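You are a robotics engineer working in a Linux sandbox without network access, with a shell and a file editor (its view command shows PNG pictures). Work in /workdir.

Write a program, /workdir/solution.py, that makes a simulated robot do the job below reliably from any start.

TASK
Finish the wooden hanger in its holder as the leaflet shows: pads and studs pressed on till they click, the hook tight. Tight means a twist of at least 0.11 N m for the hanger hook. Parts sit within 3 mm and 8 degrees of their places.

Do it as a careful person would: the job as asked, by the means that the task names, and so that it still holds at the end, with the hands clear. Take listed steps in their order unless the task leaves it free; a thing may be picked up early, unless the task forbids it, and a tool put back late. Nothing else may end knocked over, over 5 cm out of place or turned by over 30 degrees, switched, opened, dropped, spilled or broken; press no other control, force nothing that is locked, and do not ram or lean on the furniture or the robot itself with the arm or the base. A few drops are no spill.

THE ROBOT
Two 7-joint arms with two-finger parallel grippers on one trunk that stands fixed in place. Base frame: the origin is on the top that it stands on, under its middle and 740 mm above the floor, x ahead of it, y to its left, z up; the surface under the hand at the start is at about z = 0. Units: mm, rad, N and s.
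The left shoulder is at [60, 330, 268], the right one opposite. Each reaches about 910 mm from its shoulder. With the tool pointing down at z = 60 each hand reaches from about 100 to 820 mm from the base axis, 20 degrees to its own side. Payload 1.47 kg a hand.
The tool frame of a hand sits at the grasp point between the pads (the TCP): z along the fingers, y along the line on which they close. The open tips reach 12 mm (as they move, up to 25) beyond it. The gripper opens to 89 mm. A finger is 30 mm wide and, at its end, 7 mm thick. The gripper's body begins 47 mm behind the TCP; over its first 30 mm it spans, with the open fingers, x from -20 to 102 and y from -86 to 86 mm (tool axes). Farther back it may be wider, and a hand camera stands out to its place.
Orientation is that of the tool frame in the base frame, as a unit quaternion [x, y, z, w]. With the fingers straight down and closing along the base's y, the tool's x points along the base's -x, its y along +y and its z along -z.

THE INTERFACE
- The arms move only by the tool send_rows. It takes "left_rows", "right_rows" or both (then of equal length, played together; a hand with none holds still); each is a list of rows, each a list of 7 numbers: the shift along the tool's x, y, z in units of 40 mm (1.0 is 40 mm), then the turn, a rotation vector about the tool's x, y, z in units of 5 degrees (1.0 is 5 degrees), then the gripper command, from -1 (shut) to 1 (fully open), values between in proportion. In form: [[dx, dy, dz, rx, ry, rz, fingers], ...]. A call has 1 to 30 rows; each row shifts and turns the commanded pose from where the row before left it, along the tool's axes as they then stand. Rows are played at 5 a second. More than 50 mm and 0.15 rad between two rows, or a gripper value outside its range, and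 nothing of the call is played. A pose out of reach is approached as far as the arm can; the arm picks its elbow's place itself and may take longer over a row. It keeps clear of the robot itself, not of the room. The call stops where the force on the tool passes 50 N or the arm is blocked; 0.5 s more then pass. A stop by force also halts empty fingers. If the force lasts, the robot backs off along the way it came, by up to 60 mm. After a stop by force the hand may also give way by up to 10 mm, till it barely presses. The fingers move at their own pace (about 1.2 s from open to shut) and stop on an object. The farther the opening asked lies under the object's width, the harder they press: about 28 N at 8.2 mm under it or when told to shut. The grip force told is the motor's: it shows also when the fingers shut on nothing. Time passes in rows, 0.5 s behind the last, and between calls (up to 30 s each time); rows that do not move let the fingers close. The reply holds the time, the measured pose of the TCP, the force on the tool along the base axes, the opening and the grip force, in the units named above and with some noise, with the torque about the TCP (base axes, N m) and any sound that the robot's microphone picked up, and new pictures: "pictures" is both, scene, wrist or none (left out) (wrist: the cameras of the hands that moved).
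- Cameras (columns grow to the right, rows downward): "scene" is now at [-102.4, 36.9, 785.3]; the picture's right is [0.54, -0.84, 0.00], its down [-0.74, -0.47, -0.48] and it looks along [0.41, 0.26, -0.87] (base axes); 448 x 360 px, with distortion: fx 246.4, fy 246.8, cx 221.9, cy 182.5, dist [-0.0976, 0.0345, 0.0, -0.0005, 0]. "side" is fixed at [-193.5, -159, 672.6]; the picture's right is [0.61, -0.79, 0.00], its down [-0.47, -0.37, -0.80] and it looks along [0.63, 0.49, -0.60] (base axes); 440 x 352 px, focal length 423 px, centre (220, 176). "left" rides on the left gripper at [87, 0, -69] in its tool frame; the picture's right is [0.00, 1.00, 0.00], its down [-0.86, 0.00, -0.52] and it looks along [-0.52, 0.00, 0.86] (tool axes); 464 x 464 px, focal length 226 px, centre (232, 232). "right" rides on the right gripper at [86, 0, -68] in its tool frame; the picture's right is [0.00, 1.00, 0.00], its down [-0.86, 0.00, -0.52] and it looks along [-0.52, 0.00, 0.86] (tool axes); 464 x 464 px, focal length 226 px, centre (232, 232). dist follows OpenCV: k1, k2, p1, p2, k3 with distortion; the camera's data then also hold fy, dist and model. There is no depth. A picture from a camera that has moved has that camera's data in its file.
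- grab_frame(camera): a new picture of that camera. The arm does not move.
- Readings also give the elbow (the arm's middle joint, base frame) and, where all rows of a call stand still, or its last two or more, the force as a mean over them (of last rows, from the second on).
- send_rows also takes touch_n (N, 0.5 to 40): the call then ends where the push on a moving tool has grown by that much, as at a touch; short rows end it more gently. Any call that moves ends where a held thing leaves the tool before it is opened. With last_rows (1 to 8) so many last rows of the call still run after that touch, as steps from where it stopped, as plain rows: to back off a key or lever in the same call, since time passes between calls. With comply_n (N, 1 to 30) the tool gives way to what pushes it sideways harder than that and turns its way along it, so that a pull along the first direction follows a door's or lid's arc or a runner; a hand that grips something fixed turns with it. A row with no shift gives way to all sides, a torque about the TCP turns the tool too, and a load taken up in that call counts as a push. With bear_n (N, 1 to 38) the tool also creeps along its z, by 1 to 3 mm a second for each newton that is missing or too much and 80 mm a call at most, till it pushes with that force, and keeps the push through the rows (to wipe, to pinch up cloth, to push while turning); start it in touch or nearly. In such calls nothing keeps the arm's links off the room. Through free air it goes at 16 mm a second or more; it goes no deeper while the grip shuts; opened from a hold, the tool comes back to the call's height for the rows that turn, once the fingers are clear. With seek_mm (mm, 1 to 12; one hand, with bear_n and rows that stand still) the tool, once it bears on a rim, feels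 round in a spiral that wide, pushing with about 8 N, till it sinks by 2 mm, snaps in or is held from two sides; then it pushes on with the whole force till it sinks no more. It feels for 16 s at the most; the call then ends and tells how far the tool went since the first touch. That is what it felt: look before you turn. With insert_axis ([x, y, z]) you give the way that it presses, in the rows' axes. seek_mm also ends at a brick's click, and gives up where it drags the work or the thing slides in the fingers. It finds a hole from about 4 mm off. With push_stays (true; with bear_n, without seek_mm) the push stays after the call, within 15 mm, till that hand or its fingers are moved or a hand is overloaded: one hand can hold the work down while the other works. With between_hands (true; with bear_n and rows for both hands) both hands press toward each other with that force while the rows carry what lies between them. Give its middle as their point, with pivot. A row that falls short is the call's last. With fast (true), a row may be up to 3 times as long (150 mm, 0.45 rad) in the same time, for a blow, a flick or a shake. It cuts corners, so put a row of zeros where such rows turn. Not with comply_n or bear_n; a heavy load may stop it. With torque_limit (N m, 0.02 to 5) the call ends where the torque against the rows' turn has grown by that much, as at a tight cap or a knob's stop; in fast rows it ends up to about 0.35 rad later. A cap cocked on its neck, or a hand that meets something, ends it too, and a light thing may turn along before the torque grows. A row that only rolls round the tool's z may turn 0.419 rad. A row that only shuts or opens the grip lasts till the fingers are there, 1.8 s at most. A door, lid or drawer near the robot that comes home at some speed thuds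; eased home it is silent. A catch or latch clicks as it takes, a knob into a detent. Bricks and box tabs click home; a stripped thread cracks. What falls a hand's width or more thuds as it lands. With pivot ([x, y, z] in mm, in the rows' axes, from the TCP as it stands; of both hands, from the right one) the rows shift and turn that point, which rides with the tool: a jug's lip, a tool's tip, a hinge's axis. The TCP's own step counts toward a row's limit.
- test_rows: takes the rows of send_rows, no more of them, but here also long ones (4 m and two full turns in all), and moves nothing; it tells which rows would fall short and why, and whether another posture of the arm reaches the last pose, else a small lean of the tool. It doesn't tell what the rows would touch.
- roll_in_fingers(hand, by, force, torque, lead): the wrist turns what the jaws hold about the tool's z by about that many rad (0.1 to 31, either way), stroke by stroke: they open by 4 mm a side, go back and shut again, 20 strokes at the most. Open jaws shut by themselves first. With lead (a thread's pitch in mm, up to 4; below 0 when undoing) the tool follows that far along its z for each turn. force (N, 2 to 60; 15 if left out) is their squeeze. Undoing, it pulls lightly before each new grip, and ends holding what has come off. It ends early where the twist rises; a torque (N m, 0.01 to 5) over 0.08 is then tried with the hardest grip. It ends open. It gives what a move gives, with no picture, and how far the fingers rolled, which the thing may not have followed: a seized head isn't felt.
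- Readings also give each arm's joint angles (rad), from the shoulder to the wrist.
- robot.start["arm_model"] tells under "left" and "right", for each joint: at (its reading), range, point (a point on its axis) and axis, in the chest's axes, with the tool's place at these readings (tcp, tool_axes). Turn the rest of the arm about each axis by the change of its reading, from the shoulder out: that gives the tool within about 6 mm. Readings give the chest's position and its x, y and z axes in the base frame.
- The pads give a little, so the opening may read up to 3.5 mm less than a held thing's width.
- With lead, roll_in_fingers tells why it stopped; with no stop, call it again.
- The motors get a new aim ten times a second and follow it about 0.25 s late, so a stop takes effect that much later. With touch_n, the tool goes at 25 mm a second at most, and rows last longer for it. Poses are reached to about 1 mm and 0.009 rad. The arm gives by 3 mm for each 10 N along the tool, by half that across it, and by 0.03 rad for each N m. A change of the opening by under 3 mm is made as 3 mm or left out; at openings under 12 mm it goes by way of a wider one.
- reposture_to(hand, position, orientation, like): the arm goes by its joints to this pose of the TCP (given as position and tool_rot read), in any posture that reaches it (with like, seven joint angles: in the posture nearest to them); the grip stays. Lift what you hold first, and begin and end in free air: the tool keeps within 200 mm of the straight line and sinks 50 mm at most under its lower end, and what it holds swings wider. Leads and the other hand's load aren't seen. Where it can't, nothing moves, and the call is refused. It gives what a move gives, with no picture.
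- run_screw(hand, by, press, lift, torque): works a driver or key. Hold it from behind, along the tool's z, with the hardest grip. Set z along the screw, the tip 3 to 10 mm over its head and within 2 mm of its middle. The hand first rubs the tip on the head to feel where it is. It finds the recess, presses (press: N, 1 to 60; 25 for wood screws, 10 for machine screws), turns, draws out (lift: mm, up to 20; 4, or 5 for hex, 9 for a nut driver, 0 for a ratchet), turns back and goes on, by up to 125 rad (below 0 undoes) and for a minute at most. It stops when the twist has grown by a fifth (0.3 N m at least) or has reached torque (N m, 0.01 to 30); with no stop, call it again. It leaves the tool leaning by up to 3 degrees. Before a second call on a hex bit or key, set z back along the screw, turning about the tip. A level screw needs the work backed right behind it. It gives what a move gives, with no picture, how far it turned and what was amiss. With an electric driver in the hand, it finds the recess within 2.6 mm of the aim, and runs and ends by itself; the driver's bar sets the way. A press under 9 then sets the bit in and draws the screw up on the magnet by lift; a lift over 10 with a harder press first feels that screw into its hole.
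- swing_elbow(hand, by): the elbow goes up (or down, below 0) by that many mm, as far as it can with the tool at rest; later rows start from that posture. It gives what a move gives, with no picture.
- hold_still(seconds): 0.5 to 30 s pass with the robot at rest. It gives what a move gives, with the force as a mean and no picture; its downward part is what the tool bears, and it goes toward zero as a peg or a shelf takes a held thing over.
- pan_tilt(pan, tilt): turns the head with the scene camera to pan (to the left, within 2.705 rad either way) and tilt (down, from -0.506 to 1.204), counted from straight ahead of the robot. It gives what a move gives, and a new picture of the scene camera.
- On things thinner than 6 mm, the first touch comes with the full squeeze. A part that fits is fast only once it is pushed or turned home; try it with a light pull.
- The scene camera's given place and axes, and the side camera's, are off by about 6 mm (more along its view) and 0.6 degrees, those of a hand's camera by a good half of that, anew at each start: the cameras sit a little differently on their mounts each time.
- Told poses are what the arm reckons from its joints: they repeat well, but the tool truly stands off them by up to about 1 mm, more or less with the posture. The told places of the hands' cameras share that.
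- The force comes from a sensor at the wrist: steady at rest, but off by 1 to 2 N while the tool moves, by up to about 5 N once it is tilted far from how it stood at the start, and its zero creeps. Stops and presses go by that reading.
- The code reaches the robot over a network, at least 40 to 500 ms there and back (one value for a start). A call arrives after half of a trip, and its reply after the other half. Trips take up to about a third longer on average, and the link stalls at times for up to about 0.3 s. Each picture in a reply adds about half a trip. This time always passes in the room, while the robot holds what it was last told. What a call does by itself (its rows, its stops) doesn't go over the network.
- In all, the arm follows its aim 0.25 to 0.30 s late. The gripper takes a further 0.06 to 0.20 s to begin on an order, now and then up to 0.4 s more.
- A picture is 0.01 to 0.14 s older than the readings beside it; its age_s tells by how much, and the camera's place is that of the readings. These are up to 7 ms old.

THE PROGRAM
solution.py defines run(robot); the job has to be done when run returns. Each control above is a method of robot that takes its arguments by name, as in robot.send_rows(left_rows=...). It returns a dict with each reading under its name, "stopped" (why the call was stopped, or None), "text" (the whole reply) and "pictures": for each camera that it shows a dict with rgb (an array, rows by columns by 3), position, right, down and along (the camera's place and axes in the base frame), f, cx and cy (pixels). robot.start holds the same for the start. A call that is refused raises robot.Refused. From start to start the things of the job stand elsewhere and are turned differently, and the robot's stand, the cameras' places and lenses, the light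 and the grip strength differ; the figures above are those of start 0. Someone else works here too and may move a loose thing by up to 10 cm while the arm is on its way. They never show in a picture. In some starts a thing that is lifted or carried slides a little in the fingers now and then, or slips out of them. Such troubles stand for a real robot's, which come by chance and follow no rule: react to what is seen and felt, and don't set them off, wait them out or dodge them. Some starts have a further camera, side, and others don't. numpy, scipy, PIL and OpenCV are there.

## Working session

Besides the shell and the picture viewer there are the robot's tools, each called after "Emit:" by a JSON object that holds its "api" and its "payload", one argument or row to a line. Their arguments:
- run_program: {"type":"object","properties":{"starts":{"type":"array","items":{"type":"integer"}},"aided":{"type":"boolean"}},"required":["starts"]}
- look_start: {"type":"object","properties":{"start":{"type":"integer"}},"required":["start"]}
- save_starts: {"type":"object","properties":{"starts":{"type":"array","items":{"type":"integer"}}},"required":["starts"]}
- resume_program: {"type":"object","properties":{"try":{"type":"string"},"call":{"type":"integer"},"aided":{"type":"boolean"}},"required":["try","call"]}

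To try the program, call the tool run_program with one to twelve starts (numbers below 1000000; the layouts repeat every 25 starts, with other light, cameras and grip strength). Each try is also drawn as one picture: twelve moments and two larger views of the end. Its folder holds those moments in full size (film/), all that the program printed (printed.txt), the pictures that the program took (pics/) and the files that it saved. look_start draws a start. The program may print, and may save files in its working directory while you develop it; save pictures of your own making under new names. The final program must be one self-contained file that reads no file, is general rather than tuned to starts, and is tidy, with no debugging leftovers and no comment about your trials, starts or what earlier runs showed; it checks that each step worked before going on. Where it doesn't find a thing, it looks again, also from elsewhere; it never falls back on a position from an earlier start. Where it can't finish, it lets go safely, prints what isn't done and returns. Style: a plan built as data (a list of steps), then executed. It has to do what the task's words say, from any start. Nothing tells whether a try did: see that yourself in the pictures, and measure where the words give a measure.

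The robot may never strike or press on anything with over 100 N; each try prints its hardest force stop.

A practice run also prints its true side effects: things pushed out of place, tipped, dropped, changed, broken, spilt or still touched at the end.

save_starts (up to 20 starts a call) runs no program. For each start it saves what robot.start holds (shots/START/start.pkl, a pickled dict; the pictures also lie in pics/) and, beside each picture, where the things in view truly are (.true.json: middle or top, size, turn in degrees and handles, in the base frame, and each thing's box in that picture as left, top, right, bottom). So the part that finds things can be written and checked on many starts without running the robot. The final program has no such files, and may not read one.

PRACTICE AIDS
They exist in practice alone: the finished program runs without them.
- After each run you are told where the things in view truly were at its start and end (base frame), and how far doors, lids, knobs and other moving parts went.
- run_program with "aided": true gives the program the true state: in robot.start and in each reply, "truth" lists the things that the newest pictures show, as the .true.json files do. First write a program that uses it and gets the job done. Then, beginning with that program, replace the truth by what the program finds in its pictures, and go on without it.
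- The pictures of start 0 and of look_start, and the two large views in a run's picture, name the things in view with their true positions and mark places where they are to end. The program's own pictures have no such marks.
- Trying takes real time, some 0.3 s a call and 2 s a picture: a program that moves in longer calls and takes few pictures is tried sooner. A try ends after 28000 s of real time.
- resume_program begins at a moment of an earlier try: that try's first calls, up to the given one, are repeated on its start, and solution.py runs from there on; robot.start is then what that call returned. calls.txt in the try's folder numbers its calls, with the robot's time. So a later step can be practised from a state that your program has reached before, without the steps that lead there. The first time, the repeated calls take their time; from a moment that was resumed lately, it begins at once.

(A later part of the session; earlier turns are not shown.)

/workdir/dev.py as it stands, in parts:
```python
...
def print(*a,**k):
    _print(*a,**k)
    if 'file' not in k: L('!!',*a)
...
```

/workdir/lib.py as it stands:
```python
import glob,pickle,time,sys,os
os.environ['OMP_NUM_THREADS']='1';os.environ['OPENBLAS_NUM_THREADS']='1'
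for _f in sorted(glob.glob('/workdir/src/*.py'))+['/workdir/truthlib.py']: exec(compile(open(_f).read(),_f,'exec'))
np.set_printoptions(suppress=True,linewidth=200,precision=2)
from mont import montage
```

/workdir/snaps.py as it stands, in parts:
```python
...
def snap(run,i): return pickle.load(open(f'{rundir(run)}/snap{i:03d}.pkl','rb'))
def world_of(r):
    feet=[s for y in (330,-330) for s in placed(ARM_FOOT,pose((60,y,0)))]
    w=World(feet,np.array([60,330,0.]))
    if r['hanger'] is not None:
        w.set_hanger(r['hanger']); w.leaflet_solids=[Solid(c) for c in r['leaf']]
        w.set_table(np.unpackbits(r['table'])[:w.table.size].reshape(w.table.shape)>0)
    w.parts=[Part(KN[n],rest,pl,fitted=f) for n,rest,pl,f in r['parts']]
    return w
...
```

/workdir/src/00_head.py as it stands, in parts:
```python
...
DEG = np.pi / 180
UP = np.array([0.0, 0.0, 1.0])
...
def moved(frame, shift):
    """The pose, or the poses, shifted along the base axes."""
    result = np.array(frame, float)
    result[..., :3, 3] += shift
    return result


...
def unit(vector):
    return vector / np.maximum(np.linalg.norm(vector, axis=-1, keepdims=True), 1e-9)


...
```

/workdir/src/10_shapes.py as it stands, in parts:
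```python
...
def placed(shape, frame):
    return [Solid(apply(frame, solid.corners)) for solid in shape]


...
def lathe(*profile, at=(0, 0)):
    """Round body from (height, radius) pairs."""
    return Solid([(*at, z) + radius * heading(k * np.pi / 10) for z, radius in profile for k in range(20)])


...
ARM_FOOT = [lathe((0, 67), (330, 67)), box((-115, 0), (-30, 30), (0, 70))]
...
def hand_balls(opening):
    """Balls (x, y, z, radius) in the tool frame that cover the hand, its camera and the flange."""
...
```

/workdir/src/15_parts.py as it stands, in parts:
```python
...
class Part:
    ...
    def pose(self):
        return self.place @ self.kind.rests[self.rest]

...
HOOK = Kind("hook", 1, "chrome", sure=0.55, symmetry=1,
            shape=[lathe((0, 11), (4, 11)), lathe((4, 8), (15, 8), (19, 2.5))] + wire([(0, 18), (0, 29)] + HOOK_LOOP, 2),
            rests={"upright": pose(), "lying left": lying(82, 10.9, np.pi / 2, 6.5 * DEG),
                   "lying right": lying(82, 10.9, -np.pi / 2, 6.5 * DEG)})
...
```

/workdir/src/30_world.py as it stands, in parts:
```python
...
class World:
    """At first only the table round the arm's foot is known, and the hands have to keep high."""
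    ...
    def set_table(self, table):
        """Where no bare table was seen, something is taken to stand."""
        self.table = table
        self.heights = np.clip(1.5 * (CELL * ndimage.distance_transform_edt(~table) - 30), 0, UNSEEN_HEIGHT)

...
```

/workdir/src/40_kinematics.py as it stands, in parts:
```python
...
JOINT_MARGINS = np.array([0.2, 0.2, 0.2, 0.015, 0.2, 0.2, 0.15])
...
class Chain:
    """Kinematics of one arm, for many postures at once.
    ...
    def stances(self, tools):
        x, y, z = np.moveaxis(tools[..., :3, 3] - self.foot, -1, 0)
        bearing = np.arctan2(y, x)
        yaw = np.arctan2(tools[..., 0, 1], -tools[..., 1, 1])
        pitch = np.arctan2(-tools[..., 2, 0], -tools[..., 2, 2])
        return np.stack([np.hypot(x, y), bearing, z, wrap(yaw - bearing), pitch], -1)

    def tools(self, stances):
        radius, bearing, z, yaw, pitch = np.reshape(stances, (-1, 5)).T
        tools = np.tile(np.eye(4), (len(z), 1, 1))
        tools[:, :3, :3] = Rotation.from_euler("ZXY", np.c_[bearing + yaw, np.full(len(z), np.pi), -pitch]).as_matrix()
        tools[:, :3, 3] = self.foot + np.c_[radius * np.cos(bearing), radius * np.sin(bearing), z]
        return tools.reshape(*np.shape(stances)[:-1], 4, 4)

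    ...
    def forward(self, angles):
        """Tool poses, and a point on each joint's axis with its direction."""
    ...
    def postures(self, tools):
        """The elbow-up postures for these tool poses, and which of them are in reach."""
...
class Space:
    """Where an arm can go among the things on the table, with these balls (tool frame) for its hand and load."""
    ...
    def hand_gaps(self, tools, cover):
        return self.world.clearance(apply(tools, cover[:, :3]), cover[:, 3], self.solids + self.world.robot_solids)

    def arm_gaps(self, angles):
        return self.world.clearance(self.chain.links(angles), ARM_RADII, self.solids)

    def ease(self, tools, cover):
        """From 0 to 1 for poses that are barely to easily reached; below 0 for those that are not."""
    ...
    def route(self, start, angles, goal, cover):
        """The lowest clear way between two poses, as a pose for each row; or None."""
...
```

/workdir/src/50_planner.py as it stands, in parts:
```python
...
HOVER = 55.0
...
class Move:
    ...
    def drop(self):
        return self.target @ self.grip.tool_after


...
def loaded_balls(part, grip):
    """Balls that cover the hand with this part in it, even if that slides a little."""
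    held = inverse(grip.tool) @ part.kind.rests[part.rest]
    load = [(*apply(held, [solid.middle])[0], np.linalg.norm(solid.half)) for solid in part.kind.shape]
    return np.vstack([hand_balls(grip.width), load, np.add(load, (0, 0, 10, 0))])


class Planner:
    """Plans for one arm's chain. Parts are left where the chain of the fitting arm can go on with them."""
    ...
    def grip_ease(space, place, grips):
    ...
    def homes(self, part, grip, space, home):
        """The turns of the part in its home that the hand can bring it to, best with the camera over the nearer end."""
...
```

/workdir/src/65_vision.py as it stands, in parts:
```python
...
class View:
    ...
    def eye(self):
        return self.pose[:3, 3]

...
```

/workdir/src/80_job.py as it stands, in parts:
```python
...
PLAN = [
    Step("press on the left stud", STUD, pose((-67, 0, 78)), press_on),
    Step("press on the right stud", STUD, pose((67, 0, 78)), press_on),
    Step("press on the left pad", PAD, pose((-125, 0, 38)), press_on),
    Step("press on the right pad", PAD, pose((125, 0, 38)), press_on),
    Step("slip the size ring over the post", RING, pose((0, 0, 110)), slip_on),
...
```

View /workdir/v/a.png

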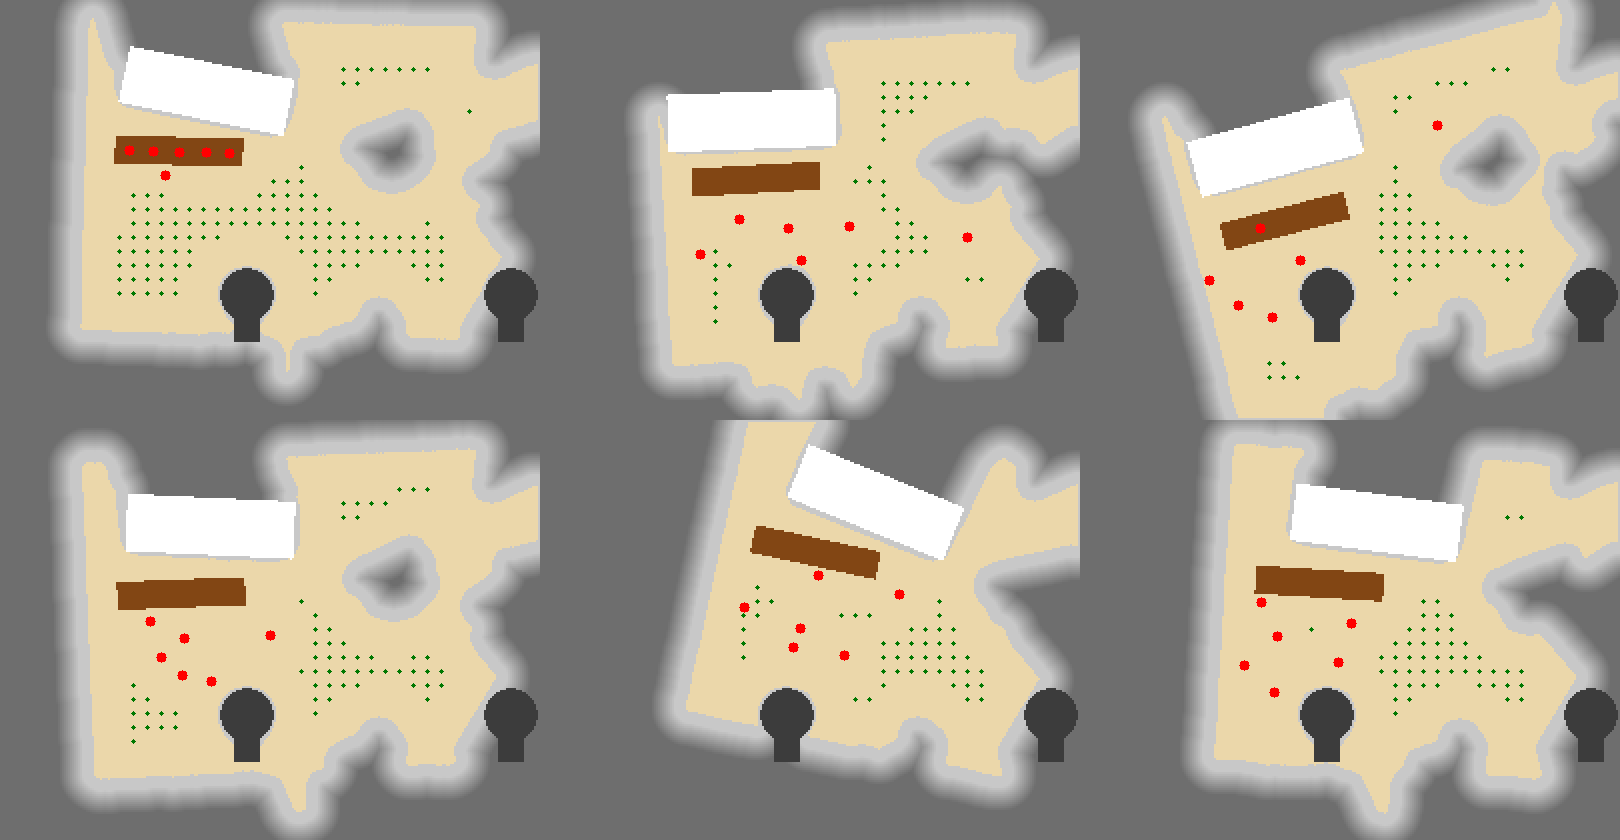

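```bash
cd /workdir && cat > t.py <<'E'
from snaps import *
st=pickle.load(open('shots/10/start.pkl','rb'))
c=Chain(st['arm_model']['left'],pose(st['chest position']))
w=World(placed(ARM_FOOT,pose(c.foot)),c.foot); w.set_table(np.ones_like(w.table)); w.heights[:]=0
sp=Space(c,w)
for z,p in ((26,-63),(81,-63),(28,34),(83,34)):
  print(z,p)
  for r in (240,300,360,420,480,540):
    o=[]
    for y in (0,45,70,90,110,135,160):
        T=c.tools(np.array([[r,0,z,y*DEG,p*DEG]])); a,ok=c.postures(T); sl=(np.minimum(a-c.low,c.high-a)-JOINT_MARGINS)[0]
        o.append(f"{'ok' if ok[0] else 'NO'} g{sp.arm_gaps(a)[0]:3.0f} j{sl.argmin()+1}:{sl.min():5.2f} w{a[0,5]:5.2f}")
    print(r,' | '.join(o))
E
python3 t.py
```

```text
26 -63
240 NO g 10 j2:-0.20 w 1.47 | ok g 10 j4: 0.03 w 0.28 | ok g 10 j7: 0.14 w 0.81 | NO g 10 j7:-0.15 w 1.48 | NO g 10 j7:-0.15 w 1.46 | NO g 10 j7:-0.15 w 1.50 | NO g 10 j7:-0.15 w 1.53
300 NO g 10 j6:-0.20 w-1.66 | ok g 10 j4: 0.15 w 0.05 | NO g 10 j7:-0.15 w 1.60 | ok g 10 j7:-0.14 w 1.51 | ok g 10 j7:-0.12 w 1.53 | ok g 10 j7:-0.13 w 1.60 | NO g 10 j7:-0.15 w 1.65
360 NO g -5 j6:-0.20 w-1.66 | ok g 10 j7: 0.32 w-0.06 | ok g 10 j7:-0.04 w 1.52 | ok g 10 j7:-0.03 w 1.52 | ok g 10 j7:-0.02 w 1.58 | ok g 10 j7:-0.05 w 1.70 | ok g 10 j7:-0.14 w 1.79
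420 ok g-11 j6:-0.14 w-1.60 | ok g 10 j7:-0.11 w 0.55 | ok g 10 j7: 0.07 w 1.46 | ok g 10 j7: 0.09 w 1.52 | ok g 10 j7: 0.09 w 1.63 | ok g 10 j7: 0.04 w 1.81 | ok g 10 j7:-0.08 w 1.97
480 ok g-11 j6: 0.05 w-1.41 | ok g 10 j7: 0.21 w 1.37 | ok g 10 j7: 0.18 w 1.41 | ok g 10 j7: 0.20 w 1.53 | ok g 10 j7: 0.21 w 1.69 | ok g 10 j7: 0.17 w 1.96 | NO g 10 j7: 0.02 w 2.20
540 ok g-11 j6: 0.22 w-1.24 | ok g 10 j7: 0.27 w 1.22 | ok g 10 j7: 0.30 w 1.36 | ok g 10 j7: 0.33 w 1.53 | ok g 10 j7: 0.36 w 1.77 | NO g 10 j7: 0.38 w 2.14 | NO g 10 j7: 0.09 w 2.39
81 -63
240 NO g 10 j2:-0.20 w 1.53 | NO g 10 j4:-0.01 w 0.52 | ok g 10 j7: 0.22 w 1.04 | ok g 10 j7:-0.06 w 1.48 | ok g 10 j7:-0.09 w 1.55 | ok g 10 j7:-0.13 w 1.61 | NO g 10 j7:-0.15 w 1.65
300 NO g 10 j4:-0.01 w-1.33 | ok g 10 j4: 0.07 w 0.20 | ok g 10 j7: 0.00 w 1.52 | ok g 10 j7: 0.00 w 1.52 | ok g 10 j7:-0.03 w 1.60 | ok g 10 j7:-0.08 w 1.69 | NO g 10 j7:-0.15 w 1.76
360 NO g 10 j6:-0.20 w-1.66 | ok g 10 j4: 0.26 w 0.05 | ok g 10 j7: 0.10 w 1.47 | ok g 10 j7: 0.08 w 1.55 | ok g 10 j7: 0.05 w 1.65 | ok g 10 j7:-0.02 w 1.78 | ok g 10 j7:-0.12 w 1.88
420 ok g 10 j6:-0.01 w-1.47 | ok g 10 j7: 0.10 w 0.48 | ok g 10 j7: 0.19 w 1.44 | ok g 10 j7: 0.17 w 1.56 | ok g 10 j7: 0.14 w 1.71 | ok g 10 j7: 0.07 w 1.89 | ok g 10 j7:-0.07 w 2.05
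480 ok g 10 j6: 0.17 w-1.29 | ok g 10 j7: 0.31 w 1.27 | ok g 10 j7: 0.28 w 1.41 | ok g 10 j7: 0.28 w 1.58 | ok g 10 j7: 0.26 w 1.76 | ok g 10 j7: 0.20 w 2.03 | NO g 10 j7: 0.11 w 2.43
540 ok g 10 j6: 0.33 w-1.13 | ok g 10 j7: 0.37 w 1.16 | ok g 10 j7: 0.38 w 1.38 | ok g 10 j7: 0.39 w 1.59 | ok g 10 j7: 0.40 w 1.83 | NO g 10 j7: 0.43 w 2.22 | NO g 10 j7: 0.12 w 2.48
28 34
240 ok g 10 j4: 0.60 w 1.04 | ok g 10 j4: 0.51 w 0.98 | ok g 10 j4: 0.39 w 0.88 | ok g 10 j4: 0.27 w 0.74 | ok g 10 j4: 0.11 w 0.47 | NO g 10 j4:-0.01 w 0.01 | NO g 10 j2:-0.20 w 1.23
300 ok g 10 j4: 0.83 w 1.12 | ok g 10 j4: 0.72 w 1.04 | ok g 10 j4: 0.59 w 0.94 | ok g 10 j4: 0.47 w 0.82 | ok g 10 j4: 0.34 w 0.64 | ok g 10 j4: 0.12 w-0.12 | NO g 10 j4:-0.01 w-0.64
360 ok g 10 j4: 1.06 w 1.21 | ok g 10 j4: 0.94 w 1.12 | ok g 10 j4: 0.80 w 1.00 | ok g 10 j4: 0.66 w 0.88 | ok g 10 j4: 0.53 w 0.73 | ok g 10 j4: 0.42 w 0.54 | ok g 10 j4: 0.15 w-0.56
420 ok g 10 j2: 1.26 w 1.32 | ok g 10 j4: 1.19 w 1.21 | ok g 10 j4: 1.02 w 1.06 | ok g 10 j4: 0.87 w 0.92 | ok g 10 j4: 0.73 w 0.76 | ok g 10 j4: 0.61 w 0.54 | ok g 10 j4: 0.54 w 0.59
480 ok g 10 j2: 1.08 w 1.46 | ok g 10 j2: 1.17 w 1.31 | ok g 10 j4: 1.26 w 1.13 | ok g 10 j4: 1.08 w 0.96 | ok g 10 j4: 0.93 w 0.77 | ok g 10 j4: 0.80 w 0.52 | ok g 10 j4: 0.80 w 0.24
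540 ok g 10 j2: 0.83 w 1.66 | ok g 10 j2: 0.98 w 1.44 | ok g 10 j2: 1.12 w 1.22 | ok g 10 j2: 1.23 w 1.02 | ok g 10 j4: 1.15 w 0.79 | ok g 10 j4: 1.00 w 0.49 | ok g 10 j4: 1.00 w 0.09
83 34
240 ok g 10 j4: 0.63 w 1.22 | ok g 10 j4: 0.53 w 1.15 | ok g 10 j4: 0.39 w 1.03 | ok g 10 j4: 0.25 w 0.88 | ok g 10 j4: 0.08 w 0.68 | NO g 10 j4:-0.01 w 0.53 | NO g 10 j2:-0.20 w 1.58
300 ok g 10 j4: 0.84 w 1.27 | ok g 10 j4: 0.73 w 1.19 | ok g 10 j4: 0.59 w 1.06 | ok g 10 j4: 0.44 w 0.89 | ok g 10 j4: 0.28 w 0.64 | ok g 10 j4: 0.06 w 0.21 | NO g 10 j4:-0.01 w-0.18
360 ok g 10 j4: 1.08 w 1.34 | ok g 10 j4: 0.96 w 1.24 | ok g 10 j4: 0.80 w 1.11 | ok g 10 j4: 0.65 w 0.94 | ok g 10 j4: 0.49 w 0.72 | ok g 10 j4: 0.32 w 0.27 | ok g 10 j4: 0.12 w-0.27
420 ok g 10 j4: 1.35 w 1.44 | ok g 10 j4: 1.20 w 1.32 | ok g 10 j4: 1.02 w 1.16 | ok g 10 j4: 0.86 w 1.00 | ok g 10 j4: 0.70 w 0.79 | ok g 10 j4: 0.55 w 0.47 | ok g 10 j4: 0.44 w-0.35
480 ok g 10 j2: 1.16 w 1.57 | ok g 10 j2: 1.27 w 1.41 | ok g 10 j4: 1.26 w 1.23 | ok g 10 j4: 1.08 w 1.05 | ok g 10 j4: 0.91 w 0.83 | ok g 10 j4: 0.75 w 0.52 | ok g 10 j4: 0.72 w 0.20
540 ok g 10 j2: 0.90 w 1.76 | ok g 10 j2: 1.06 w 1.54 | ok g 10 j2: 1.21 w 1.31 | ok g 10 j4: 1.32 w 1.10 | ok g 10 j4: 1.13 w 0.87 | ok g 10 j4: 0.95 w 0.54 | ok g 10 j4: 0.89 w 0.15
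```

```bash
cd /workdir && cat > t.py <<'E'
from snaps import *
st=pickle.load(open('shots/6/start.pkl','rb'))
c=Chain(st['arm_model']['left'],pose(st['chest position']))
r=snap('018_start6',68); w=world_of(r); w.robot_solids.append(lathe((0, 90), (900, 90), at=st["pictures"]["scene"]["position"][:2])); print(st["pictures"]["scene"]["position"])
part=[p for p in w.parts if p.kind is HOOK][0]; sp=Space(c,w,[part]); pl=Planner(c,c,w); tool=c.tools(np.array([480,-1.3,150,0,0]))
home=w.hanger@PLAN[-1].home
for g in HOOK.grips['upright'][:4]:
    t=(part.place@g.tool)[None]; print(c.stances(t)[0]/[1,DEG,1,DEG,DEG],pl.grip_ease(sp,part.place,[g]),sp.hand_gaps(t,hand_balls(g.opening)),len(list(pl.homes(part,g,sp,home))))
    m=Move(part,g,home); a,b=moved(m.pick,HOVER*UP),moved(m.drop,HOVER*UP); cov=loaded_balls(part,g)
    print('  ',c.stances(b)/[1,DEG,1,DEG,DEG],sp.hand_gaps(np.array([a,b,m.drop]),cov),sp.ease(m.drop[None],hand_balls(24)),sp.arm_gaps(c.postures(m.drop[None])[0]), sp.route(a,c.postures(a[None])[0][0],b,cov) is not None)
print([s.corners for s in w.leaflet_solids])
E
python3 t.py
```

```text
[-99.2  50.5 797.2]
[ 497.61  -77.35   64.53 -175.81   -0.  ] [-1.] [10.] 1
   [ 397.61   25.3   245.53 -106.86   -0.  ] [ 10.    10.   -23.68] [1.] [10.] False
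[ 497.61  -77.35   64.53 -175.81   -0.  ] [-1.] [10.] 1
   [ 397.61   25.3   245.53 -106.86   -0.  ] [ 10.    10.   -23.68] [1.] [10.] False
[497.61 -77.35  64.53   4.19  -0.  ] [1.] [10.] 1
   [397.61  25.3  245.53  73.14  -0.  ] [ 10.    10.   -23.68] [1.] [10.] True
[497.61 -77.35  64.53   4.19  -0.  ] [1.] [10.] 1
   [397.61  25.3  245.53  73.14  -0.  ] [ 10.    10.   -23.68] [1.] [10.] True
[array([[542.11, 650.74,   2.  ],
       [678.28, 622.86, 265.  ],
       [682.2 , 622.06, 263.  ],
       [457.89, 239.26,   2.  ],
       [594.07, 211.39, 265.  ],
       [597.99, 210.59, 263.  ],
       [542.11, 650.74, -20.  ],
       [682.2 , 622.06, -20.  ],
       [457.89, 239.26, -20.  ],
       [597.99, 210.59, -20.  ]])]
```

```bash
cd /workdir && cat > t.py <<'E'
from snaps import *
st=pickle.load(open('shots/10/start.pkl','rb'))
c=Chain(st['arm_model']['left'],pose(st['chest position']))
def solve(self, goals, angles, rounds):
    for _ in range(rounds):
        tools, points, axes = self.forward(angles)
        turn = Rotation.from_matrix(goals[:, :3, :3] @ np.swapaxes(tools[:, :3, :3], 1, 2)).as_rotvec()
        error = np.hstack([(goals[:, :3, 3] - tools[:, :3, 3]) / 250, turn])
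        slope = np.concatenate([np.cross(axes, tools[:, None, :3, 3] - points) / 250, axes], 2)
        for _ in range(2):
            step = (slope @ np.linalg.solve(np.swapaxes(slope, 1, 2) @ slope + 1e-3 * np.eye(6), error[..., None]))[..., 0]
            slope[(abs(angles[:,6])>=2.9)&(step[:,6]*angles[:,6]>0),6]=0
        step /= np.maximum(1, np.abs(step).max(1, keepdims=True) / 0.4)
        angles = np.clip(angles + step, self.low, self.high); angles[:,6]=np.clip(angles[:,6],-2.9,2.9)
    return angles, 250 * np.linalg.norm(error, axis=1)
Chain.solve=solve
for z,p in ((26,-63),(26,-52)):
  print(z,p)
  for r in (240,300,360,420,480):
    o=[]
    for y in (45,60,75,90,110,135,160):
        T=c.tools(np.array([[r,0,z,y*DEG,p*DEG]])); a,ok=c.postures(T); P=c.forward(a)[1][0]
        n=unit(np.cross(P[3]-P[0],P[5]-P[0]))
        o.append(f"{'ok' if ok[0] else 'NO'} t{np.arcsin(n[2])/DEG:3.0f} q7{a[0,6]:5.2f} w{a[0,5]:5.2f}")
    print(r,' | '.join(o))
E
python3 t.py
```

```text
26 -63
240 ok t 45 q7 2.51 w 0.28 | ok t 33 q7 2.71 w 0.62 | NO t  7 q7 2.90 w 1.08 | NO t  7 q7 2.90 w 1.15 | ok t  6 q7 2.89 w 1.28 | ok t 11 q7 2.85 w 1.39 | ok t 34 q7 2.60 w 1.56
300 ok t 56 q7 2.45 w 0.05 | ok t 28 q7 2.82 w 0.67 | NO t  5 q7 2.90 w 1.10 | ok t  0 q7 2.90 w 1.26 | ok t -1 q7 2.90 w 1.40 | ok t  8 q7 2.84 w 1.50 | ok t 14 q7 2.86 w 1.62
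360 ok t 63 q7 2.59 w-0.06 | ok t-42 q7 2.90 w 1.79 | ok t -9 q7 2.90 w 1.33 | ok t-12 q7 2.90 w 1.45 | ok t-10 q7 2.90 w 1.55 | ok t  1 q7 2.86 w 1.63 | ok t 11 q7 2.88 w 1.76
420 NO t  2 q7 2.90 w 1.05 | ok t-23 q7 2.82 w 1.46 | ok t-18 q7 2.83 w 1.47 | ok t-15 q7 2.82 w 1.52 | ok t-12 q7 2.82 w 1.63 | ok t -7 q7 2.86 w 1.81 | ok t 16 q7 2.81 w 1.94
480 ok t-25 q7 2.69 w 1.37 | ok t-18 q7 2.73 w 1.37 | ok t-16 q7 2.72 w 1.43 | ok t-13 q7 2.70 w 1.53 | ok t-10 q7 2.70 w 1.69 | ok t -6 q7 2.73 w 1.96 | NO t 14 q7 2.80 w 2.19
26 -52
240 NO t 47 q7 2.30 w 0.11 | ok t 32 q7 2.56 w 0.46 | NO t -2 q7 2.90 w 1.03 | ok t -0 q7 2.90 w 1.07 | ok t  1 q7 2.90 w 1.15 | ok t  7 q7 2.87 w 1.23 | ok t 31 q7 2.61 w 1.37
300 ok t 55 q7 2.27 w-0.10 | ok t 18 q7 2.77 w 0.63 | ok t-12 q7 2.90 w 1.18 | ok t -9 q7 2.90 w 1.21 | ok t -5 q7 2.90 w 1.26 | ok t  1 q7 2.90 w 1.34 | ok t 16 q7 2.81 w 1.42
360 ok t 62 q7 2.64 w-0.20 | ok t-19 q7 2.80 w 1.22 | ok t-14 q7 2.82 w 1.22 | ok t-12 q7 2.83 w 1.27 | ok t-10 q7 2.86 w 1.37 | ok t -4 q7 2.90 w 1.46 | ok t 11 q7 2.87 w 1.54
420 ok t-23 q7 2.65 w 1.15 | ok t-15 q7 2.71 w 1.13 | ok t-13 q7 2.72 w 1.20 | ok t-11 q7 2.74 w 1.29 | ok t -9 q7 2.77 w 1.42 | ok t -6 q7 2.86 w 1.58 | ok t  8 q7 2.89 w 1.69
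480 ok t-15 q7 2.60 w 0.99 | ok t-13 q7 2.61 w 1.08 | ok t-12 q7 2.62 w 1.19 | ok t-10 q7 2.63 w 1.31 | ok t -9 q7 2.67 w 1.48 | ok t -6 q7 2.77 w 1.71 | ok t 16 q7 2.80 w 1.89
```

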